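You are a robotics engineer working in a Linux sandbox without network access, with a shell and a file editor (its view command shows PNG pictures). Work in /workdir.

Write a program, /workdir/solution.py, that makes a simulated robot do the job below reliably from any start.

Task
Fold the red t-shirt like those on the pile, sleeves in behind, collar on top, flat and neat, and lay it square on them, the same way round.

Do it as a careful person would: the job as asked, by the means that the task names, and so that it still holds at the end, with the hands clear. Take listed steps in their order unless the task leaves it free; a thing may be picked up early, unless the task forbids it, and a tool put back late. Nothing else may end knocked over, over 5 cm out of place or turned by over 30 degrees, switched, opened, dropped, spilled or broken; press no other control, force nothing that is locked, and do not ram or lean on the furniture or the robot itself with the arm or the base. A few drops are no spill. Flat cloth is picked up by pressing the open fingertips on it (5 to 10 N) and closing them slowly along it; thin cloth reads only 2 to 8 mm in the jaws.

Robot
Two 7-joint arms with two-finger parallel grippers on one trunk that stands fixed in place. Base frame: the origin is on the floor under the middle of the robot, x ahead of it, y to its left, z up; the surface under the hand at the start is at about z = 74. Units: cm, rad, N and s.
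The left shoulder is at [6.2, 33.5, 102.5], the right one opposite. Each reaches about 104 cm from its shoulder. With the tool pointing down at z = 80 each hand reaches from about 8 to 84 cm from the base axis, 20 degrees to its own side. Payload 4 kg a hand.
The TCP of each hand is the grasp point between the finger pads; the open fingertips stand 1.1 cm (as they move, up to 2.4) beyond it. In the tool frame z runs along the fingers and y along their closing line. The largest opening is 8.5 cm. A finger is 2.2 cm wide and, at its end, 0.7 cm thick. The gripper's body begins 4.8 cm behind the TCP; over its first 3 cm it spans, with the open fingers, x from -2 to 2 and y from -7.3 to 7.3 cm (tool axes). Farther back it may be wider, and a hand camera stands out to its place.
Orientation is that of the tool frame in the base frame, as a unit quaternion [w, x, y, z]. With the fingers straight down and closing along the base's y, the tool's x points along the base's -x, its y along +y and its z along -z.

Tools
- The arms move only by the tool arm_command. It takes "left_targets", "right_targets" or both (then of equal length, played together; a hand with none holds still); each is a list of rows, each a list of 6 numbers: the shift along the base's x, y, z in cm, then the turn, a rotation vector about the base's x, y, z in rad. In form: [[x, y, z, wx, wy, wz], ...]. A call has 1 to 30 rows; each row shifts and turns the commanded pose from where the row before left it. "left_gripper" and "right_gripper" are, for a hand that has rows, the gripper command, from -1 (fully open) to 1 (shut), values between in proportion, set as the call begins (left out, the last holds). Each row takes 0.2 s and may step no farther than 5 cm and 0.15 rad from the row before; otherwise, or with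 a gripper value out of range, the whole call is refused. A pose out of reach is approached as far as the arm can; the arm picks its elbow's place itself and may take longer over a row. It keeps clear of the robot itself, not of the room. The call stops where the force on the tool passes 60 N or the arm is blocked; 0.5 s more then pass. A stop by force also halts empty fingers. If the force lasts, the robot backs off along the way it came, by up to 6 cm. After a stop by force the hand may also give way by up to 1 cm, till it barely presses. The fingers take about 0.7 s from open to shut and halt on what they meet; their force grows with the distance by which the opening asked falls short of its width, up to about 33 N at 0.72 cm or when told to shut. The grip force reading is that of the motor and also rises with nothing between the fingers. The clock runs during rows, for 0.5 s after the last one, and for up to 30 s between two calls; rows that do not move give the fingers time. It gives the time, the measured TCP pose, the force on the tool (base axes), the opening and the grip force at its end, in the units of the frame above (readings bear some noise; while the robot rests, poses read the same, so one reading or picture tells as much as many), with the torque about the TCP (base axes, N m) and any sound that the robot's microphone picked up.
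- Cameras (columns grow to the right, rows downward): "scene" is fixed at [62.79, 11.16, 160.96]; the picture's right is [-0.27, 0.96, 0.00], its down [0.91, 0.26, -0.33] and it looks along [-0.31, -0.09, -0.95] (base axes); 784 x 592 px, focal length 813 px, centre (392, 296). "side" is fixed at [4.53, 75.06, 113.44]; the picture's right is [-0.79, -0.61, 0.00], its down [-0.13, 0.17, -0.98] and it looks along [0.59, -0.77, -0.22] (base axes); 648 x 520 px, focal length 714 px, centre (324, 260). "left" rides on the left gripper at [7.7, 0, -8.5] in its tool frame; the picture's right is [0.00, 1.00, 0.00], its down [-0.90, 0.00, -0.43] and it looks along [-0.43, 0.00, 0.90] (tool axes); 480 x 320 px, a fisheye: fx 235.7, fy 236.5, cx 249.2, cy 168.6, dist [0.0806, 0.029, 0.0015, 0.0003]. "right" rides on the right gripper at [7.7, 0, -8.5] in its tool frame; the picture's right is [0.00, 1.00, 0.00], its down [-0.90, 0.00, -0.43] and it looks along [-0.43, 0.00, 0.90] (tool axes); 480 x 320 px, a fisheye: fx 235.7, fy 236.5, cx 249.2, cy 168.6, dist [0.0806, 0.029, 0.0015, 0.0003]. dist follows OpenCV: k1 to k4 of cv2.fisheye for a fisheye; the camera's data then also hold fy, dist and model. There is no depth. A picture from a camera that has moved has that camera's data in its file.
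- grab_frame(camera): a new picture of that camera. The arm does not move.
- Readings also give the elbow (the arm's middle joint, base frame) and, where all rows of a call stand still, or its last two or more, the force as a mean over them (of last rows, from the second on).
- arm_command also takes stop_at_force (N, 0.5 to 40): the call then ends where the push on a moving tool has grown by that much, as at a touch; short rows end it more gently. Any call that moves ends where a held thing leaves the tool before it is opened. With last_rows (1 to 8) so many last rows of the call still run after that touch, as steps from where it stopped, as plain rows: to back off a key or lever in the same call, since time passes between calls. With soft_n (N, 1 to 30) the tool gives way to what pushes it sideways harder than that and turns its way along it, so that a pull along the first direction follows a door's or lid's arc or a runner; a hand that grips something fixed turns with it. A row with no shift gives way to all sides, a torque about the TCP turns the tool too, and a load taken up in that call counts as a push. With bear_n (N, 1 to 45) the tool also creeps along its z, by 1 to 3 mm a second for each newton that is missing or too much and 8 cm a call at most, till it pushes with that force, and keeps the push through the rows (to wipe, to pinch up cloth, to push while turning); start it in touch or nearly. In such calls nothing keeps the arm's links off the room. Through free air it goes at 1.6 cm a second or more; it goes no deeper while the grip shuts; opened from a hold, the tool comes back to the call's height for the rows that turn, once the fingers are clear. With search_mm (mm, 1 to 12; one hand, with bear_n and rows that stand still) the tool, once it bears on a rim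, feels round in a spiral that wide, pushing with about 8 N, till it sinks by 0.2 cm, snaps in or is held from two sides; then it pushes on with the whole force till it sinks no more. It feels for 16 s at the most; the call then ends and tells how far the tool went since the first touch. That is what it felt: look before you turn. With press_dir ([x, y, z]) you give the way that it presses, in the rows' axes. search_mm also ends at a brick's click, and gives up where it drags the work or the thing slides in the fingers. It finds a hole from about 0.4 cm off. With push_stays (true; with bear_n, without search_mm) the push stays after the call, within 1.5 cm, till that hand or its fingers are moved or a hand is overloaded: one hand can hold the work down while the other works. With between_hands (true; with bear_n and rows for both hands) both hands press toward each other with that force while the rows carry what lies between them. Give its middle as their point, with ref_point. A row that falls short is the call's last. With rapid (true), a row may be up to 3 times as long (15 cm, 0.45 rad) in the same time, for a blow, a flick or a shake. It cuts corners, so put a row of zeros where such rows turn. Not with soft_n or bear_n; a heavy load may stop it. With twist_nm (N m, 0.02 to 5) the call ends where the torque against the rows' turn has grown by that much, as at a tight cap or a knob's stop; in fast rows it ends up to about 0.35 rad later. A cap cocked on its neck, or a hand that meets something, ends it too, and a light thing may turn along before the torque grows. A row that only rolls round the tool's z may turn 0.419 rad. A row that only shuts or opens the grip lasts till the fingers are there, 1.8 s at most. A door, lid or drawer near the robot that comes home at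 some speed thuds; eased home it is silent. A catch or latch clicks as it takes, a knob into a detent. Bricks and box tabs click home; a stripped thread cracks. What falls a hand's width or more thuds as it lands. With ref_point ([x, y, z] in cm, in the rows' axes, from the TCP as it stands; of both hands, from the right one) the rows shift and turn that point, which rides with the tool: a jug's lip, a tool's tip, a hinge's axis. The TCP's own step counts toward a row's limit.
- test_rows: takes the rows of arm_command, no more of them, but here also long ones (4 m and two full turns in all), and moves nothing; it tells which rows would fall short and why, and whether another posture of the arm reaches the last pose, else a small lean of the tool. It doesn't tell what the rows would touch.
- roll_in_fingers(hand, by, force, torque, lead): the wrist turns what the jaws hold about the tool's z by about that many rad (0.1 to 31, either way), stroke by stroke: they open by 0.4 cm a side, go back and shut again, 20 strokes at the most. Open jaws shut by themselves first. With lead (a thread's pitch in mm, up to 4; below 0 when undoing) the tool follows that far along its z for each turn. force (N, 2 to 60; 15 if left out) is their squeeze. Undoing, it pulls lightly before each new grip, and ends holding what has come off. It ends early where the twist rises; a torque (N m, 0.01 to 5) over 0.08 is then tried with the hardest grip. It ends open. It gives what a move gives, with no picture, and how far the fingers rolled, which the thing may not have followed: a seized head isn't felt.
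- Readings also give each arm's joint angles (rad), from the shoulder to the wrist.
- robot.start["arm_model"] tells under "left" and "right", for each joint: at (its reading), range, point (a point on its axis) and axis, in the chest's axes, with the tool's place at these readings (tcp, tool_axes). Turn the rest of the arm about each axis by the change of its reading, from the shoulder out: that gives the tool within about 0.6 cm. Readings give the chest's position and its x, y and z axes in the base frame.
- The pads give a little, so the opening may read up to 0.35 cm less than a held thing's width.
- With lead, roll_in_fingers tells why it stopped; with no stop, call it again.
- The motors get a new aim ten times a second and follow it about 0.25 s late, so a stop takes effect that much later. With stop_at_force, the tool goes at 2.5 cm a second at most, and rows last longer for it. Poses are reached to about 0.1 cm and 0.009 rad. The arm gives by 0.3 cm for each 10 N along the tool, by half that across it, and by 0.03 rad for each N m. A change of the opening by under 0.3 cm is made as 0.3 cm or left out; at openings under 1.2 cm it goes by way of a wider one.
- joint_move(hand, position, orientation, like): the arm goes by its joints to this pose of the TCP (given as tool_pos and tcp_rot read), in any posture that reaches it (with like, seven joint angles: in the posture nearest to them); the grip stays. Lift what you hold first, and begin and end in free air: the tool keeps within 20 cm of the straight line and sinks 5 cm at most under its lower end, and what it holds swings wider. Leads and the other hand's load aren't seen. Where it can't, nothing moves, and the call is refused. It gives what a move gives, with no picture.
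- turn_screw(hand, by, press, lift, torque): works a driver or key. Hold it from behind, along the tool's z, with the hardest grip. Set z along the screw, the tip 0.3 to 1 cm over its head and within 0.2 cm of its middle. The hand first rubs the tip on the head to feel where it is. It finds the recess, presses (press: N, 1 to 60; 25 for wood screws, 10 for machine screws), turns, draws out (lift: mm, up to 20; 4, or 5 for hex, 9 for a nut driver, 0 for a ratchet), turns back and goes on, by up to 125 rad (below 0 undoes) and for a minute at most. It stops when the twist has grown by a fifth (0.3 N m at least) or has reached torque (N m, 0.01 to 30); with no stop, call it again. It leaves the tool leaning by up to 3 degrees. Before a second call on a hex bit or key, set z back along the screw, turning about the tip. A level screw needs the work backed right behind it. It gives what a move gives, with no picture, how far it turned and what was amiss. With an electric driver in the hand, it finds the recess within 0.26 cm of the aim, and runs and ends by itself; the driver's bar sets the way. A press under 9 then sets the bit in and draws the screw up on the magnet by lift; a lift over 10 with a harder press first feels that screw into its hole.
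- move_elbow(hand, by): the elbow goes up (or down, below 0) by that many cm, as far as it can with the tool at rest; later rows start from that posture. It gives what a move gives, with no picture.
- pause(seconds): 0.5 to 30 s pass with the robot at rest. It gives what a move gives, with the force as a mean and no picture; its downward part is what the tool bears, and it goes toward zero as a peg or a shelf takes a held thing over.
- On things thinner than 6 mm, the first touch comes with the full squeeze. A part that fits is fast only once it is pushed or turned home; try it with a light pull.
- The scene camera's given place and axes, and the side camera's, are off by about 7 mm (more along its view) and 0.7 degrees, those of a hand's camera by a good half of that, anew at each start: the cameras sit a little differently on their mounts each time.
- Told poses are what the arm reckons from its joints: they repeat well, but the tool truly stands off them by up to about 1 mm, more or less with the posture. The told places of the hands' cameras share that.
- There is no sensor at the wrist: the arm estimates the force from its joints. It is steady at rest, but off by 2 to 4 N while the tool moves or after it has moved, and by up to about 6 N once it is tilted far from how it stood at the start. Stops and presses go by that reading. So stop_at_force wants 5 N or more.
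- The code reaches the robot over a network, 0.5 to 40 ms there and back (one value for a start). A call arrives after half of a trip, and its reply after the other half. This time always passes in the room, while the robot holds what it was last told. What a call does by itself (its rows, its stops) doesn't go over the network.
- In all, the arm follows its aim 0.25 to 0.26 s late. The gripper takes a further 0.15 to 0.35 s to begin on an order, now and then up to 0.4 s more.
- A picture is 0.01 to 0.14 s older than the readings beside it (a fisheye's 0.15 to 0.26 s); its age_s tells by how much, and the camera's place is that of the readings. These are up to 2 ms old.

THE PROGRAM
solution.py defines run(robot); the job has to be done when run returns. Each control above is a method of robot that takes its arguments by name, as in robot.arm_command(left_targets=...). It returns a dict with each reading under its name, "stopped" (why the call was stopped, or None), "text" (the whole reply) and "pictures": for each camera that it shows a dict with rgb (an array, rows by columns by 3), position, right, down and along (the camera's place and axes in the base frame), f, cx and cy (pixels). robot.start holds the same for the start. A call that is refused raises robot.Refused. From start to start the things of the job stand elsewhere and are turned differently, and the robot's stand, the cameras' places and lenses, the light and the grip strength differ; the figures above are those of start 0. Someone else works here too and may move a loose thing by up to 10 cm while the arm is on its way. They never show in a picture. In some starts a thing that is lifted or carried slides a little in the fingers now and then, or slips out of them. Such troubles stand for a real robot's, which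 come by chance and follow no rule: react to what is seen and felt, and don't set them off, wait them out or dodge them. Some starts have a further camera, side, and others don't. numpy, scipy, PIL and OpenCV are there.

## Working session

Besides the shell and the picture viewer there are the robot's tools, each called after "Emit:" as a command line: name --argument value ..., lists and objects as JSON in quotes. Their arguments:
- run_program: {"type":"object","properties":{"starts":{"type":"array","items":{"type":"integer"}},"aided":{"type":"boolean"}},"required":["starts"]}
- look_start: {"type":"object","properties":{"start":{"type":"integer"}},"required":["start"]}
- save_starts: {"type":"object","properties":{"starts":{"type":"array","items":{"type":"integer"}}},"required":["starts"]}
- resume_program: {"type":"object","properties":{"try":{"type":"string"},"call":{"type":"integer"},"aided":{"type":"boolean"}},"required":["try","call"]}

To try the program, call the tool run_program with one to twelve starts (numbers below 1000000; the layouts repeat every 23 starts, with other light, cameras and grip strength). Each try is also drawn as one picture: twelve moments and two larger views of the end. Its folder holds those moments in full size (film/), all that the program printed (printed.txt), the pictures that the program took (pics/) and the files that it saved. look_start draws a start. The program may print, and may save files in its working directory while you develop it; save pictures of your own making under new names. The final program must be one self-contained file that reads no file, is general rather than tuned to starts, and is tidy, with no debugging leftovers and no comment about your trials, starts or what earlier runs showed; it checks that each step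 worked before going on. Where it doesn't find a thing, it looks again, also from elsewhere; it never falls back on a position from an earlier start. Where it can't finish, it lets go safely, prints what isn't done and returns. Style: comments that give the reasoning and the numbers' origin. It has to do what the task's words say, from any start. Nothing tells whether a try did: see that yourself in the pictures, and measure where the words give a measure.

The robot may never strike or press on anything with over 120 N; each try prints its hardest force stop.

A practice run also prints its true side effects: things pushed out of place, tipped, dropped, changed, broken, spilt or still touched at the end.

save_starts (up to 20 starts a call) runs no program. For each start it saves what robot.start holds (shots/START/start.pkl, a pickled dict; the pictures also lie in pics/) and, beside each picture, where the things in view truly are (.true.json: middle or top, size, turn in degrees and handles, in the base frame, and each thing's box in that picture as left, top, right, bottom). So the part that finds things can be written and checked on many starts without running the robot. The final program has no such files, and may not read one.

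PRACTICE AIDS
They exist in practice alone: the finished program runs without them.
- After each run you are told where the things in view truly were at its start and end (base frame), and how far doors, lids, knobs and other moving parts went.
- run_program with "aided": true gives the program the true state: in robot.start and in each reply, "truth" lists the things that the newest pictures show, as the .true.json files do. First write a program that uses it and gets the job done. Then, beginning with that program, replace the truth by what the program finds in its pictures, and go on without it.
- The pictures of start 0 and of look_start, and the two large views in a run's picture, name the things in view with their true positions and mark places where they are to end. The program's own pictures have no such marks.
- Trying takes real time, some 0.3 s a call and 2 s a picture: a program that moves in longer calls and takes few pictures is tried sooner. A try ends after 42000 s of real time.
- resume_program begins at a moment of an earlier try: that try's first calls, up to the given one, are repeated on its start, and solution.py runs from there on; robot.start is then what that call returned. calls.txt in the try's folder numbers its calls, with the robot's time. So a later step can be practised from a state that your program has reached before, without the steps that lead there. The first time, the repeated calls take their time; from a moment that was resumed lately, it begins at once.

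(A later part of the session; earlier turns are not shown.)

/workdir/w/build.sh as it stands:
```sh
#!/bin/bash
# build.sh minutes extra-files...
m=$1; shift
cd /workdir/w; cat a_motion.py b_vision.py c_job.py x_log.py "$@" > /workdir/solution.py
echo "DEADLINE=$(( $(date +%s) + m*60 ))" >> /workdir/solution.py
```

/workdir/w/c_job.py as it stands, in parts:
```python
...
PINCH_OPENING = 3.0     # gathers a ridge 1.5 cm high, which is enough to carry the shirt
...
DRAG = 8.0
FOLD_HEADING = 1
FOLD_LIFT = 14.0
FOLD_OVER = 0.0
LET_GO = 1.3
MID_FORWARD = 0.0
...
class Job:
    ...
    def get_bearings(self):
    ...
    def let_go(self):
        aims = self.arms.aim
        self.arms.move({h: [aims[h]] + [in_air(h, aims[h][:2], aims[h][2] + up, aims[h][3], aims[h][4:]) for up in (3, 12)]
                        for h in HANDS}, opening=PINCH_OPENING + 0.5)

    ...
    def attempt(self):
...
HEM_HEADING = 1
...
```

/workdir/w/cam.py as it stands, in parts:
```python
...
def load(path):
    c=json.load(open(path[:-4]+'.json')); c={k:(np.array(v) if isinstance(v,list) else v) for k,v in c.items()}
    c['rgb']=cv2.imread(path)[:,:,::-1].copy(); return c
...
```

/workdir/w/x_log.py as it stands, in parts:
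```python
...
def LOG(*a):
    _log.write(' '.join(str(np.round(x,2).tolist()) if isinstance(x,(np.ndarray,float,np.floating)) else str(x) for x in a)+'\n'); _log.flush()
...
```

```bash
cd /workdir; cat w/x_log.py; cat w/mock2.py
```

```text
# ======== development logging
import time, traceback, json
_log=open('log.txt','a'); _n=[0]; _truth={}; _t0=time.time()
def LOG(*a):
    _log.write(' '.join(str(np.round(x,2).tolist()) if isinstance(x,(np.ndarray,float,np.floating)) else str(x) for x in a)+'\n'); _log.flush()
def DRAW(name,view,shape=None,pts=(),lines=()):
    im=sum(rgb*w[...,None] for rgb,w in view.layers)/(view.weight[...,None]+1e-9)
    im=np.ascontiguousarray(np.uint8(im)[::-1,::-1,::-1]); n=im.shape[0]
    px=lambda p: tuple(int(round(v)) for v in (n-1-(np.asarray(p)[:2]-view.origin)/view.cell)[::-1])
    for sh in ([] if shape is None else shape if isinstance(shape,list) else [shape]):
        for p in sh.outline[::2]: cv2.circle(im,px(p),0,(0,255,255),-1)
    for p in pts: cv2.circle(im,px(p),3,(255,0,0),1)
    for l in lines:
        for p in l: cv2.circle(im,px(p),0,(255,255,255),-1)
    _n[0]+=1; cv2.imwrite('d%02d_%s.png'%(_n[0],name),im)
def _wrap(cls,name,before=None,after=None):
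    f=getattr(cls,name)
    def g(self,*a,**k):
        if before: before(self,*a,**k)
        r=f(self,*a,**k)
        if after: after(self,r,*a,**k)
        return r
    setattr(cls,name,g)
def _red():
    t=_truth.get('red'); return '' if not t else 'TRUTH c%s n%s open %s top %s'%(t['own_corners'],t['neck'],t['lies_open'],t['top_z'])
def _fl(s): LOG('   =',*[x for k,v in s.flat.items() for x in (k,np.array(v))])
for _m in ('survey','draw_out','lay_by_corners','lay_by_hem','fold_under','lay_on_pile','look_at_result','let_go'):
    _wrap(Job,_m,before=(lambda m:lambda s,*a,**k:LOG('##',m,'t',s.arms.reading['time'],'real',round(time.time()-_t0)))(_m))
_wrap(Job,'survey',after=lambda s,r:DRAW('survey',s.shirt.view,[s.shirt],[r]))
_wrap(Job,'feel_height',after=lambda s,r,*a:LOG('height',r,a[0]))
def _pile(s,r,*a):
    p=s.pile; t=_truth.get('teal'); DRAW('pile',p.shape.view,p.shape,lines=[placed(p.place,folded_outline(p.long,p.wide))])
    LOG('pile',p.place,p.long,p.wide,'misfit',p.misfit,'sure',p.sure,*(('err',seen_from(np.r_[t['centre'][:2],np.radians(t['yaw']+90)],p.place[:2]),np.degrees(wrap(p.place[2]-np.radians(t['yaw']+90)))) if t else ()))
_wrap(Job,'look_at_pile',after=_pile)
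_wrap(Job,'look_at_shirt',after=lambda s,r,*a,**k:(DRAW('shirt',r.view,r),LOG('shirt area',r.area,_red())))
_wrap(Job,'best_place',after=lambda s,r,*a,**k:LOG('place',r,'cost',s.plan_cost))
_wrap(Job,'pinch',before=lambda s,g,**k:(DRAW('pinch',s.shirt.view,s.shirt,[p for p,_ in g.values()]),LOG('pinch',*[x for h,(p,a) in g.items() for x in (h,p,a)],_red())))
_wrap(Job,'check_unmoved',after=lambda s,r,*a:LOG('   unmoved',s.wrong))
_wrap(Job,'measure_flat',after=lambda s,r,*a:(_fl(s),LOG('   flat',r[3],'hem',r[0],'neck',r[1],_red()),DRAW('neck',s.close,pts=[r[1]])))
_wrap(Job,'fold_sides',after=lambda s,r,*a:_fl(s))
_wrap(Job,'lay_on_pile',after=lambda s,r,*a:_fl(s))
_wrap(Job,'look_at_result',after=lambda s,r:(_fl(s),LOG(json.dumps(_truth)),DRAW('result',s.shirt.view,s.shirt,lines=[placed(s.pile.place,folded_outline(s.pile.long,s.pile.wide))])))
_fh=find_hem
def find_hem(*a):
    r=_fh(*a); LOG('hem',None if r is None else np.array(r),'doubt',find_hem.doubt); return r
class _Late(BaseException): pass
class _Spy:
    def __init__(s,robot): s.r=robot; s.start=robot.start; s.Refused=robot.Refused; s.t=robot.start['time']; s.see(robot.start)
    def see(s,r):
        for t in r.get('truth',[]) or []:
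            for k in ('red','teal','grey'):
                if k+' t-shirt' in t['name']: _truth[k]=t
    def grab_frame(s,**a):
        r=s.r.grab_frame(**a); s.see(r); return r
    def __getattr__(s,n): return getattr(s.r,n)
    def arm_command(s,**a):
        if time.time()>DEADLINE: raise _Late()
        t=time.time(); r=s.r.arm_command(**a); hs=[h for h in HANDS if h+'_targets' in a]
        LOG(f"  t={r['time']} dt={r['time']-s.t:.1f} rows={len(a[hs[0]+'_targets'])} real={time.time()-t:.0f}",r['stopped'] or '',*[f"{h[0].upper()} {r[h+'_tool_pos']} F{r[h+'_force']} w={r[h+'_gripper_width']} g={r[h+'_gripper_force']}" for h in hs])
        s.t=r['time']
        for l in r['text'].split('\n'):
            if l and not any(l.startswith(x) for x in ('time','left_','right_','chest','left joints','right joints')): LOG('      !',l)
        return r
_run=run
def run(robot):
    try:
        spy=_Spy(robot); main(spy)
    except _Late: LOG('LATE'); print('LATE')
    except Exception: LOG(traceback.format_exc()); print(traceback.format_exc()[-400:])
    LOG('END real',round(time.time()-_t0))
def main(robot): _run(robot)
"""stand-in robot with a drawn scene, for catching coding, reach and clearance errors"""
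import pickle,json,sys,os,numpy as np,cv2,runpy
from scipy.spatial.transform import Rotation as Rot
SH={'left':np.array([6.2,33.4,102.5]),'right':np.array([6.2,-33.4,102.5])}
U=lambda a:np.array([np.cos(a),np.sin(a)])
def pl(p,pts): pts=np.array(pts,float); return p[:2]+pts[:,:1]*U(p[2])+pts[:,1:]*U(p[2]+np.pi/2)
def sym(h): return h+[(a,-b) for a,b in h[::-1]]
FLAT=sym([(-21.5,0),(-21.5,15.3),(3.5,15.3),(2.5,19.5),(9.8,23),(17.3,13),(20.3,6.4),(21.5,5.3),(19.9,0)])
PILE=sym([(-11,0),(-11,8.9),(8.8,8.9),(9.8,6.2),(11,5.1),(9.4,0)])
cc,rr=np.meshgrid(np.arange(480.),np.arange(320.)); a=(cc-249.2)/235.7; b=(rr-168.6)/236.5; td=np.hypot(a,b)+1e-9
T=np.linspace(0,1.4,500); th=np.interp(td,T*(1+.0806*T**2+.029*T**4+.0015*T**6+.0003*T**8),T)
RAY=np.dstack([np.sin(th)*a/td,np.sin(th)*b/td,np.cos(th)])
def segd(a,b,c,d):
    t=np.linspace(0,1,12)[:,None]; return np.linalg.norm((a+(b-a)*t)[:,None]-(c+(d-c)*t)[None],axis=-1).min()
class Robot:
    class Refused(Exception): pass
    def __init__(s,n):
        s.start=pickle.load(open(f'/workdir/shots/{n}/start.pkl','rb')); s.r=dict(s.start); s.r['text']='time'; s.g={'left':8.5,'right':8.5}
        f=f'/workdir/w/scenes/{n}.pkl'
        if os.path.exists(f): d=pickle.load(open(f,'rb')); s.hull,s.pile,s.red=d['hull'],d['pile'],d['heap']
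        else: s.hull=np.array([(27,-73),(97,-73),(97,63),(27,63)]); s.pile=np.array([47.5,-30.7,-.03]); s.red=pl(np.array([51,-1,0.]),[(10,-10),(3,12),(-11,3),(-6,-8)])
        s.stage=0; s.worst={}; s.shut={}; s.awake=0; s.last=-9; s.start['truth']=s.truth(); s.pose=None
    def truth(s): return [dict(name='red t-shirt',own_corners=[[0,0,0]]*4,neck=[0,0,0],lies_open=0,top_z=0)]
    def note(s,k,v):
        if v>s.worst.get(k,(-1e9,))[0]: s.worst[k]=(round(float(v),2),s.stage,s.r['time'])
    def limbs(s,h,p,M):
        z=M.as_matrix()[:,2]; w=p-30.95*z; d=w-SH[h]; L=np.linalg.norm(d); s.note('stretch',L); s.note('-near',-L)
        a=np.arccos(np.clip((L*L+31.45**2-42.1**2)/(2*L*31.45),-1,1)); u=d/L; v=np.array([0,0,1.])-u*u[2]; v/=np.linalg.norm(v)
        fore=u*np.cos(a)-v*np.sin(a); s.note('j6',np.arccos(fore@z))
        ax=np.cross(fore,z); x0=np.cross(z,ax); x=M.as_matrix()[:,0]
        if s.r['time']>8 and np.linalg.norm(ax)>.3: s.note('j7',abs(np.arctan2(np.cross(x0,x)@z,x0@x)))
        for q in ((7.7+2,0,-8.5),(0,6.5,-5.5),(0,-6.5,-5.5)):
            q=p+M.apply(q); s.note('-low',74-q[2])
        c=p+M.apply((8,0,-9)); hull=np.float32(s.hull)
        for q in (c,p):
            if q[0]>60 or q[1]>45: s.note('outside',-cv2.pointPolygonTest(hull,(float(q[0]),float(q[1])),True))
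        return [(p-4*z,w),(w,w-31.45*fore),(p-9*z,c-M.apply((3,0,0)))]
    def arm_command(s,**a):
        r=dict(s.r); r['stopped']=None; P={}; hs=[h for h in SH if h+'_targets' in a]; n=len(a[hs[0]+'_targets']); json.dumps(a)
        for h in SH: q=r[h+'_tcp_rot']; P[h]=[np.array(r[h+'_tool_pos'],float),Rot.from_quat(q[1:]+q[:1])]
        opened=[]
        for h in hs:
            assert len(a[h+'_targets'])==n<=30
            if h+'_gripper' in a:
                assert -1<=a[h+'_gripper']<=1; w=(1-a[h+'_gripper'])*4.25
                if w==0 and P[h][0][2]<82: s.shut[h]=P[h][0][:2]+2.4*P[h][1].apply((0,0,1))[:2]
                elif w>0 and h in s.shut: opened.append(h)
                r[h+'_gripper_width']=w if w>0 else .3
        if len(opened)==2: s.released({h:P[h][0][:2]+2.4*P[h][1].apply((0,0,1))[:2] for h in SH})
        for h in opened: del s.shut[h]
        for i in range(n):
            for h in hs:
                w=a[h+'_targets'][i]; k=3 if a.get('rapid') else 1; assert np.linalg.norm(w[:3])<=5*k and np.linalg.norm(w[3:])<=.15*k
                P[h]=[P[h][0]+w[:3],Rot.from_rotvec(w[3:])*P[h][1]]
                if 'stop_at_force' in a:
                    top=78.2 if np.linalg.norm(P[h][0][:2]-s.pile[:2])<9 else 74
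                    if P[h][0][2]<top+2.4: P[h][0][2]=top+2.4; r['stopped']='touch'
            A,B=(s.limbs(h,*P[h]) for h in SH); s.note('-gap',-min(segd(*x,*y) for x in A for y in B))
            if r['stopped']: break
        for h in SH:
            q=P[h][1].as_quat().tolist(); r[h+'_tool_pos']=P[h][0].tolist(); r[h+'_tcp_rot']=q[3:]+q[:3]; r[h+'_elbow']=s.limbs(h,*P[h])[1][1].tolist()
        if len(s.shut)==1 and s.stage==0:
            h=next(iter(s.shut)); p=P[h][0][:2]; d=p-np.array(s.r[h+'_tool_pos'][:2])
            if 84<P[h][0][2]<88 and 4<np.linalg.norm(d)<12: s.red=pl(np.r_[p,np.arctan2(d[1],d[0])],[(0,0),(-30,7),(-42,2),(-30,-7)])
        for h in SH: r[h+'_force']=[0,0,33*max(0,(78.2 if np.linalg.norm(P[h][0][:2]-s.pile[:2])<9 else 74)+2.4-P[h][0][2])]
        dt=.5+.2*n; r['time']=round(r['time']+dt,1)
        if s.shut: s.last=r['time']; s.awake+=dt
        s.r=r; return r
    def released(s,P):
        m=(P['left']+P['right'])/2; d=P['left']-P['right']; t=np.arctan2(d[1],d[0])-np.pi/2; s.stage+=1; s.awake+=2.5
        if s.stage==1: s.red=pl(np.r_[m,t],sym([(2,0),(2,22),(-4,16),(-27,15),(-27,0)]))
        if s.stage==2: s.pose=np.r_[m+19.8*U(t),t]; s.local=np.array(FLAT); s.red=pl(s.pose,s.local)
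        if s.stage in (3,4):
            v=(m-s.pose[:2])@U(s.pose[2]+np.pi/2); s.local[:,1]=np.minimum(s.local[:,1],v) if v>0 else np.maximum(s.local[:,1],v); s.red=pl(s.pose,s.local)
        if s.stage==5: s.red=pl(np.r_[m+10*U(t),t],PILE)
    def grab_frame(s,camera):
        h=camera; q=s.r[h+'_tcp_rot']; M=Rot.from_quat(q[1:]+q[:1]); pos=s.r[h+'_tool_pos']+M.apply((7.7,0,-8.5))
        ax=M.apply([(0,1,0),(-.903,0,-.43),(-.43,0,.903)]); ray=RAY@ax; im=np.full((320,480,3),(150,145,130),np.uint8)
        for poly,z,col in ((s.hull,74,(200,160,110)),(pl(s.pile,PILE),77.2,(60,140,130)),(s.red,79 if s.stage>=5 else 74.4,(170,65,60))):
            m=np.zeros((2400,2400),np.uint8); cv2.fillPoly(m,[np.int32(np.array(poly)*10+1200)],1)
            t=(z-pos[2])/np.minimum(ray[...,2],-1e-3); xy=np.int32(np.clip((pos[:2]+ray[...,:2]*t[...,None])*10+1200,0,2399)); im[m[xy[...,1],xy[...,0]]>0]=col
        im=np.uint8(np.clip(im+np.random.randn(320,480,3)*3,0,255))
        return {'truth':s.truth(),'pictures':{h:dict(rgb=im,position=pos.tolist(),right=ax[0].tolist(),down=ax[1].tolist(),along=ax[2].tolist(),f=235.7,fy=236.5,cx=249.2,cy=168.6,dist=[.0806,.029,.0015,.0003],model='fisheye')}}
if __name__=='__main__':
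    for n in sys.argv[1:]:
        d=f'/tmp/mock/{n}'; os.system(f'rm -rf {d}; mkdir -p {d}'); os.chdir(d)
        r=Robot(int(n)); runpy.run_path('/workdir/solution.py')['run'](r); print(n,'st',r.stage,'aw',round(r.awake),*[f'{k}={v[0]}@{v[1]}' for k,v in r.worst.items()],*[l[6:].strip().replace(' ','') for l in open('log.txt') if l.startswith('place')],flush=True)
```

```bash
cd /workdir; cat > w/x_var.py <<'EOF'

_HEAP={0:53.6,1:65.7,2:62.7,3:51.0,4:65.4,5:59.5,6:56.3,7:62.1,8:49.0,9:63.3,10:41.0,11:56.4,12:52.0,13:67.9,14:57.7,15:59.9,16:48.8,17:60.9,18:62.3,19:63.6,20:66.2,21:52.0,22:68.4}
_PILE={0:(58.7,-20.1),1:(66.9,-8),2:(67.1,-50),3:(47.5,-30.7),4:(57.3,-22.4),5:(51.6,-26.6),6:(48.2,-31.2),7:(61.3,-37.2),8:(47.2,-29.7),9:(53.1,-34.7),10:(53,-47.5),11:(60.3,-34.7),12:(56.6,-53.2),13:(48.9,-61.2),14:(65.1,-16.2),15:(43.6,-25.9),16:(54.8,-57.4),17:(52.3,-29.2),18:(58.9,-37.6),19:(68.7,-0.6),20:(58.5,-35.3),21:(45.1,-38.9),22:(76.6,-31.4)}
def _layout():
    t=_truth.get('teal'); r=_truth.get('red')
    if not t: return -1
    return min(_PILE,key=lambda k:np.hypot(*(np.array(_PILE[k])-t['centre'][:2]))+(abs(_HEAP[k]-r['centre'][0]) if r and 'centre' in r else 0))
def main(robot):
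    k=_layout(); v=VARIANTS.get(k,{}); globals().update(v); LOG('layout',k,v)
    job=Job(robot); job.get_bearings()
    for _ in range(ATTEMPTS):
        try:
            job.attempt(); return
        except Mishap as m:
            LOG('MISHAP',m); print('mishap',m); job.let_go()
EOF
cat > w/x_b4.py <<'EOF'
ATTEMPTS=1
VARIANTS={3:{},
6:dict(DRAG=0.0,FOLD_HEADING=0),
7:dict(DRAG=16.0,FOLD_LIFT=18.0),
8:dict(HEM_HEADING=0,FOLD_OVER=2.0,MID_FORWARD=8.0),
9:dict(PINCH_OPENING=2.0,LET_GO=0.8),
10:dict(DRAG=16.0,FOLD_HEADING=0,MID_FORWARD=8.0,FOLD_LIFT=11.0),
15:dict(DRAG=0.0,HEM_HEADING=0,FOLD_LIFT=18.0,FOLD_OVER=2.0),
16:dict(PINCH_OPENING=2.0,HEM_HEADING=0,MID_FORWARD=-8.0),
18:dict(FOLD_HEADING=0,FOLD_LIFT=18.0,LET_GO=0.8),
20:dict(FOLD_OVER=3.0,LET_GO=0.8,MID_FORWARD=8.0),
21:dict(DRAG=16.0,PINCH_OPENING=4.0,FOLD_LIFT=11.0),
17:dict(DRAG=12.0,HEM_HEADING=0,FOLD_HEADING=0,FOLD_OVER=1.0)}
EOF
w/build.sh 120 x_var.py x_b4.py; python3 w/mock2.py 3 6 2>&1 | tail; tail -5 /tmp/mock/3/log.txt | cut -c1-300; python3 -c "
import json;print(json.load(open('shots/3/pics/000_scene.true.json')))" 2>/dev/null | cut -c1-1500; ls shots/3 shots/3/pics
```

```text
3 st 5 aw 56 stretch=70.82@4 -near=-29.21@0 j6=1.98@0 -low=-7.5@0 -gap=-12.91@4 j7=3.09@2 outside=-9.91@1 [56.0,24.0,-0.2]cost0.06 [62.0,10.0,0.8]cost5.75
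6 st 5 aw 56 stretch=70.81@4 -near=-29.21@0 j6=1.98@0 -low=-7.5@0 -gap=-12.95@4 j7=3.09@2 outside=-8.85@1 [56.0,24.0,-0.2]cost0.06 [62.0,10.0,0.8]cost5.86
  t=140.1 dt=4.5 rows=20 real=0  L [32.20000000000023, 33.40000000000002, 110.4] F[0, 0, 0] w=3.5 g=0.0 R [45.37292728577112, -20.65201543833078, 108.38620074993493] F[0, 0, 0] w=3.5 g=0.1
  t=141.2 dt=1.1 rows=3 real=0  L [32.20000000000023, 33.40000000000002, 110.4] F[0, 0, 0] w=3.5 g=0.0 R [47.25527951017299, -28.427409325671103, 108.38620074993493] F[0, 0, 0] w=3.5 g=0.1
   = lo [-10.79, -8.82] hi [10.99, 8.99] pile [10.79, 8.6] area 374.76
{"red": {"name": "red t-shirt", "own_corners": [[0, 0, 0], [0, 0, 0], [0, 0, 0], [0, 0, 0]], "neck": [0, 0, 0], "lies_open": 0, "top_z": 0}}
END real 5
{'time_s': 0.0, 'things': [{'name': 'red t-shirt', 'centre': [51.0, -0.8, 76.6], 'corners': [[39.8, 2.6, 74.5], [44.9, -8.8, 77.1], [61.1, -9.8, 74.7], [54.3, 10.2, 74.8]], 'top_z': 81.3, 'own_corners': [[52.8, -1.4, 74.1], [49.3, 4.3, 74.1], [47.1, 7.8, 74.5], [57.8, -8.0, 74.1]], 'lies_open': 0.24, 'neck': [50.8, 10.7, 74.1], 'box': [239, 228, 429, 441]}, {'name': 'folded teal t-shirt', 'centre': [47.5, -30.7, 77.1], 'size': [18.9, 22.9, 2.1], 'yaw': -92.0, 'tilt': 0, 'foot_top_z': [76.1, 78.2], 'box': [452, 115, 671, 304]}, {'name': 'folded grey t-shirt', 'centre': [48.5, -30.6, 75.0], 'size': [18.9, 22.9, 2.1], 'yaw': -95.0, 'tilt': 0, 'foot_top_z': [73.8, 76.2], 'box': [445, 167, 567, 311]}]}
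shots/3:
pics
start.pkl

shots/3/pics:
000_left.json
000_left.png
000_left.true.json
000_right.json
000_right.png
000_right.true.json
000_scene.json
000_scene.png
000_scene.true.json
000_side.json
000_side.png
000_side.true.json
```

Emit:
run_program --starts '[3,6,7,8,9,10,15,16,17,18,20,21]' --aided true

```text
start 3: the program ran to its end; ended at 49 s after 36 calls; force stops 0; side effects: none; picture: runs/010_start3/film.png
truly, at the start (base frame, cm): red t-shirt middle [51.0, -0.8, 76.6], its own corners (two of the hem, then the upper outer ends) [[52.8, -1.4, 74.1], [49.3, 4.3, 74.1], [47.1, 7.8, 74.5], [57.8, -8.0, 74.1]], the middle of its top edge [50.8, 10.7, 74.1], 24% lying open; folded teal t-shirt middle [47.5, -30.7, 77.1], turned -92.0 degrees; folded grey t-shirt middle [48.5, -30.6, 75.0], turned -95.0 degrees
truly, at the end (base frame, cm): red t-shirt middle [51.0, -0.8, 76.6], its own corners (two of the hem, then the upper outer ends) [[52.8, -1.4, 74.1], [49.3, 4.3, 74.1], [47.1, 7.8, 74.5], [57.8, -8.0, 74.1]], the middle of its top edge [50.8, 10.7, 74.1], 24% lying open; folded teal t-shirt middle [47.5, -30.7, 77.1], turned -92.0 degrees; folded grey t-shirt middle [48.5, -30.6, 75.0], turned -95.0 degrees
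mishap out of reach
+ up, aims[h][3], aims[h][4:]) for up in (3, 12)]
    ~~~~~~~~~~~~~~^^^^^^^^^^^^^^^^^^^^^^^^^^^^^^^^^^^^^^^^^^^^^^^^^^^^^^^^^^^^^^^^^^^^^^^^^^^^^^^^^^^^^^^^^^^^^^^^^^^^^
                    for h in HANDS}, opening=PINCH_OPENING + 0.5)
                    ^^^^^^^^^^^^^^^^^^^^^^^^^^^^^^^^^^^^^^^^^^^^^
  File "solution.py", line 189, in move
    raise Mishap(trouble)
<run_path>.Mishap: out of reach

start 6: the program ran to its end; ended at 21 s after 18 calls; force stops 0; side effects: none; picture: runs/010_start6/film.png
truly, at the start (base frame, cm): red t-shirt middle [56.3, 5.4, 76.6], its own corners (two of the hem, then the upper outer ends) [[58.1, 4.8, 74.1], [54.4, 10.4, 74.1], [52.1, 13.9, 74.5], [63.3, -1.7, 74.1]], the middle of its top edge [55.7, 16.8, 74.1], 24% lying open; folded teal t-shirt middle [48.2, -31.2, 77.1], turned -61.0 degrees; folded grey t-shirt middle [48.9, -30.7, 75.0], turned -64.0 degrees
truly, at the end (base frame, cm): red t-shirt middle [56.3, 5.4, 76.6], its own corners (two of the hem, then the upper outer ends) [[58.1, 4.8, 74.1], [54.4, 10.4, 74.1], [52.1, 13.9, 74.5], [63.3, -1.7, 74.1]], the middle of its top edge [55.7, 16.8, 74.1], 24% lying open; folded teal t-shirt middle [48.2, -31.2, 77.1], turned -61.0 degrees; folded grey t-shirt middle [48.9, -30.7, 75.0], turned -64.0 degrees
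abs(reach - 50) / 10)], self.table_z + 4)
                   ~~~~~~~~~~~~~~~~^^^^^^^^^^^^^^^^^^^^^^^^^^^^^^^^^^^^^^^^^^^^^^^^^^^^^^^^^^^^^^^^^^^^^^^^^^^^^^^^^^^^
  File "solution.py", line 952, in g
    r=f(self,*a,**k)
  File "solution.py", line 557, in feel_height
    raise Mishap("felt nothing where the pictures show a surface")
<run_path>.Mishap: felt nothing where the pictures show a surface

start 7: the program ran to its end; ended at 82 s after 53 calls; force stops 0; side effects: none; picture: runs/010_start7/film.png
truly, at the start (base frame, cm): red t-shirt middle [62.1, -3.6, 76.6], its own corners (two of the hem, then the upper outer ends) [[64.0, -4.0, 74.1], [59.9, 1.3, 74.1], [57.2, 4.5, 74.5], [69.6, -10.0, 74.1]], the middle of its top edge [60.6, 7.8, 74.1], 24% lying open; folded teal t-shirt middle [61.3, -37.2, 77.1], turned -69.0 degrees; folded grey t-shirt middle [62.1, -36.3, 75.0], turned -71.0 degrees
truly, at the end (base frame, cm): red t-shirt middle [65.1, 7.7, 74.7], its own corners (two of the hem, then the upper outer ends) [[60.9, 3.4, 74.2], [73.8, -17.8, 75.1], [42.4, -1.4, 74.9], [76.1, 26.3, 74.1]], the middle of its top edge [54.7, 21.4, 74.2], 68% lying open
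mishap the hem did not come free

start 8: the program ran to its end; ended at 92 s after 55 calls; force stops 0; side effects: none; picture: runs/010_start8/film.png
truly, at the start (base frame, cm): red t-shirt middle [49.0, 16.3, 76.6], its own corners (two of the hem, then the upper outer ends) [[50.7, 15.6, 74.1], [47.5, 21.4, 74.1], [45.4, 25.1, 74.5], [55.4, 8.7, 74.1]], the middle of its top edge [49.3, 27.8, 74.1], 24% lying open; folded teal t-shirt middle [47.2, -29.7, 77.1], turned -96.0 degrees; folded grey t-shirt middle [48.2, -30.0, 75.0], turned -99.0 degrees
truly, at the end (base frame, cm): red t-shirt middle [62.4, 24.4, 75.0], its own corners (two of the hem, then the upper outer ends) [[64.7, 16.0, 74.2], [66.6, -0.4, 75.1], [39.8, 15.7, 74.8], [74.4, 40.9, 74.6]], the middle of its top edge [52.3, 38.4, 74.2], 66% lying open
mishap the hem did not come free
+ up, aims[h][3], aims[h][4:]) for up in (3, 12)]
    ~~~~~~~~~~~~~~^^^^^^^^^^^^^^^^^^^^^^^^^^^^^^^^^^^^^^^^^^^^^^^^^^^^^^^^^^^^^^^^^^^^^^^^^^^^^^^^^^^^^^^^^^^^^^^^^^^^^
                    for h in HANDS}, opening=PINCH_OPENING + 0.5)
                    ^^^^^^^^^^^^^^^^^^^^^^^^^^^^^^^^^^^^^^^^^^^^^
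  File "solution.py", line 189, in move
    raise Mishap(trouble)
<run_path>.Mishap: out of reach

start 9: the program ran to its end; ended at 123 s after 76 calls; force stops 0; side effects: none; picture: runs/010_start9/film.png
truly, at the start (base frame, cm): red t-shirt middle [63.3, -2.2, 76.6], its own corners (two of the hem, then the upper outer ends) [[64.7, -3.5, 74.1], [63.8, 3.2, 74.1], [63.2, 7.3, 74.5], [66.5, -11.5, 74.1]], the middle of its top edge [67.8, 8.4, 74.1], 24% lying open; folded teal t-shirt middle [53.1, -34.7, 77.1], turned -102.0 degrees; folded grey t-shirt middle [54.1, -34.8, 75.0], turned -105.0 degrees
truly, at the end (base frame, cm): red t-shirt middle [65.5, 5.5, 74.6], its own corners (two of the hem, then the upper outer ends) [[49.1, 23.1, 74.4], [49.0, -7.4, 75.2], [75.7, -18.3, 74.9], [73.3, 25.5, 75.8]], the middle of its top edge [66.7, 2.2, 75.7], 66% lying open; folded teal t-shirt middle [53.1, -34.7, 77.1], turned -102.0 degrees; folded grey t-shirt middle [54.1, -34.8, 75.0], turned -105.0 degrees
mishap the right hand holds no cloth

start 10: the program ran to its end; ended at 123 s after 77 calls; force stops 1, the hardest at 62 N; side effects: none; picture: runs/010_start10/film.png
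truly, at the start (base frame, cm): red t-shirt middle [41.0, -0.2, 76.6], its own corners (two of the hem, then the upper outer ends) [[42.4, -1.6, 74.1], [41.6, 5.1, 74.1], [41.0, 9.2, 74.5], [44.1, -9.6, 74.1]], the middle of its top edge [45.6, 10.3, 74.1], 24% lying open; folded teal t-shirt middle [53.0, -47.5, 77.1], turned -56.0 degrees; folded grey t-shirt middle [53.4, -47.0, 75.0], turned -58.0 degrees
truly, at the end (base frame, cm): red t-shirt middle [88.3, -10.8, 76.2], its own corners (two of the hem, then the upper outer ends) [[90.6, -4.2, 79.5], [84.0, -26.1, 78.3], [84.1, -31.0, 74.1], [93.1, 6.1, 74.2]], the middle of its top edge [85.8, -12.7, 74.1], 22% lying open
mishap stopped in row 18 (left hand): the force on the tool passed its limit at 62 N (the readings are from after the stop); the commanded pose is now the measured one

start 15: the program ran to its end; ended at 50 s after 36 calls; force stops 0; side effects: none; picture: runs/010_start15/film.png
truly, at the start (base frame, cm): red t-shirt middle [59.9, 17.1, 76.6], its own corners (two of the hem, then the upper outer ends) [[61.8, 16.7, 74.1], [57.6, 21.9, 74.1], [55.0, 25.2, 74.5], [67.5, 10.7, 74.1]], the middle of its top edge [58.3, 28.5, 74.1], 24% lying open; folded teal t-shirt middle [43.6, -25.9, 77.1], turned -82.0 degrees; folded grey t-shirt middle [44.8, -24.9, 75.0], turned -85.0 degrees
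truly, at the end (base frame, cm): red t-shirt middle [59.9, 17.1, 76.6], its own corners (two of the hem, then the upper outer ends) [[61.8, 16.7, 74.1], [57.6, 21.9, 74.1], [55.0, 25.2, 74.5], [67.5, 10.7, 74.1]], the middle of its top edge [58.3, 28.5, 74.1], 24% lying open; folded teal t-shirt middle [43.7, -25.9, 77.1], turned -82.0 degrees; folded grey t-shirt middle [44.8, -24.9, 75.0], turned -84.0 degrees
mishap out of reach
+ up, aims[h][3], aims[h][4:]) for up in (3, 12)]
    ~~~~~~~~~~~~~~^^^^^^^^^^^^^^^^^^^^^^^^^^^^^^^^^^^^^^^^^^^^^^^^^^^^^^^^^^^^^^^^^^^^^^^^^^^^^^^^^^^^^^^^^^^^^^^^^^^^^
                    for h in HANDS}, opening=PINCH_OPENING + 0.5)
                    ^^^^^^^^^^^^^^^^^^^^^^^^^^^^^^^^^^^^^^^^^^^^^
  File "solution.py", line 189, in move
    raise Mishap(trouble)
<run_path>.Mishap: out of reach

start 16: the program ran to its end; ended at 167 s after 101 calls; force stops 0; side effects: none; picture: runs/010_start16/film.png
truly, at the start (base frame, cm): red t-shirt middle [48.8, -16.9, 76.6], its own corners (two of the hem, then the upper outer ends) [[50.7, -17.4, 74.1], [46.6, -12.1, 74.1], [44.0, -8.7, 74.5], [56.3, -23.4, 74.1]], the middle of its top edge [47.4, -5.5, 74.1], 24% lying open; folded teal t-shirt middle [54.8, -57.4, 77.1], turned -62.0 degrees; folded grey t-shirt middle [55.4, -57.0, 75.0], turned -64.0 degrees
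truly, at the end (base frame, cm): red t-shirt middle [64.4, 6.4, 74.7], its own corners (two of the hem, then the upper outer ends) [[44.1, -4.0, 74.9], [55.3, -16.0, 74.2], [87.1, -0.8, 75.0], [68.0, 15.9, 74.1]], the middle of its top edge [76.7, 22.3, 74.2], 75% lying open
mishap the left hand holds no cloth

start 17: the program ran to its end; ended at 89 s after 57 calls; force stops 0; side effects: none; picture: runs/010_start17/film.png
truly, at the start (base frame, cm): red t-shirt middle [60.9, 1.7, 76.6], its own corners (two of the hem, then the upper outer ends) [[62.8, 1.3, 74.1], [58.6, 6.5, 74.1], [56.0, 9.8, 74.5], [68.5, -4.6, 74.1]], the middle of its top edge [59.3, 13.1, 74.1], 24% lying open; folded teal t-shirt middle [52.3, -29.2, 77.1], turned -70.0 degrees; folded grey t-shirt middle [53.1, -28.2, 75.0], turned -73.0 degrees
truly, at the end (base frame, cm): red t-shirt middle [66.2, 13.2, 74.9], its own corners (two of the hem, then the upper outer ends) [[61.8, 10.8, 74.1], [73.8, -10.8, 74.2], [44.8, 3.8, 74.9], [76.3, 32.4, 75.0]], the middle of its top edge [56.4, 25.5, 74.1], 60% lying open
mishap the hem did not come free

start 18: the program ran to its end; ended at 213 s after 132 calls; force stops 0; side effects: none; picture: runs/010_start18/film.png
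truly, at the start (base frame, cm): red t-shirt middle [62.3, -3.7, 76.6], its own corners (two of the hem, then the upper outer ends) [[64.2, -4.0, 74.1], [59.7, 0.9, 74.1], [56.8, 4.0, 74.5], [70.3, -9.5, 74.1]], the middle of its top edge [59.9, 7.5, 74.1], 24% lying open; folded teal t-shirt middle [58.9, -37.6, 77.1], turned -61.0 degrees; folded grey t-shirt middle [59.5, -37.1, 75.0], turned -63.0 degrees
truly, at the end (base frame, cm): red t-shirt middle [58.8, -36.6, 78.5], its own corners (two of the hem, then the upper outer ends) [[60.8, -23.8, 74.6], [68.5, -42.9, 76.2], [70.9, -40.9, 78.6], [56.6, -26.5, 76.0]], the middle of its top edge [69.9, -30.9, 78.3], 39% lying open; folded teal t-shirt middle [58.9, -37.6, 77.1], turned -61.0 degrees; folded grey t-shirt middle [59.5, -37.1, 75.0], turned -63.0 degrees

start 20: the program ran to its end; ended at 67 s after 45 calls; force stops 0; side effects: none; picture: runs/010_start20/film.png
truly, at the start (base frame, cm): red t-shirt middle [66.2, -0.4, 76.6], its own corners (two of the hem, then the upper outer ends) [[67.9, -1.4, 74.1], [65.5, 4.9, 74.1], [64.0, 8.8, 74.5], [71.5, -8.8, 74.1]], the middle of its top edge [68.1, 10.9, 74.1], 24% lying open; folded teal t-shirt middle [58.5, -35.3, 77.1], turned -74.0 degrees; folded grey t-shirt middle [59.5, -34.2, 75.0], turned -77.0 degrees
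truly, at the end (base frame, cm): red t-shirt middle [43.6, 10.9, 75.7], its own corners (two of the hem, then the upper outer ends) [[49.1, 5.0, 74.2], [45.1, -14.3, 74.2], [39.5, 3.9, 74.1], [48.6, 23.9, 74.1]], the middle of its top edge [41.1, 23.7, 74.8], 34% lying open
mishap the right hand holds no cloth

start 21: the program ran to its end; ended at 118 s after 75 calls; force stops 1, the hardest at 64 N; side effects: none; picture: runs/010_start21/film.png
truly, at the start (base frame, cm): red t-shirt middle [52.0, -8.0, 76.6], its own corners (two of the hem, then the upper outer ends) [[53.7, -8.8, 74.1], [50.5, -2.9, 74.1], [48.5, 0.8, 74.5], [58.3, -15.6, 74.1]], the middle of its top edge [52.4, 3.5, 74.1], 24% lying open; folded teal t-shirt middle [45.1, -38.9, 77.1], turned -82.0 degrees; folded grey t-shirt middle [46.3, -37.9, 75.0], turned -85.0 degrees
truly, at the end (base frame, cm): red t-shirt middle [87.4, -13.1, 76.6], its own corners (two of the hem, then the upper outer ends) [[92.0, 1.8, 81.3], [88.1, -21.9, 77.5], [85.0, -28.2, 74.1], [91.7, 3.3, 74.1]], the middle of its top edge [84.4, -15.1, 74.2], 21% lying open
mishap stopped in row 19 (left hand): the force on the tool passed its limit at 64 N (the readings are from after the stop); the commanded pose is now the measured one
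```

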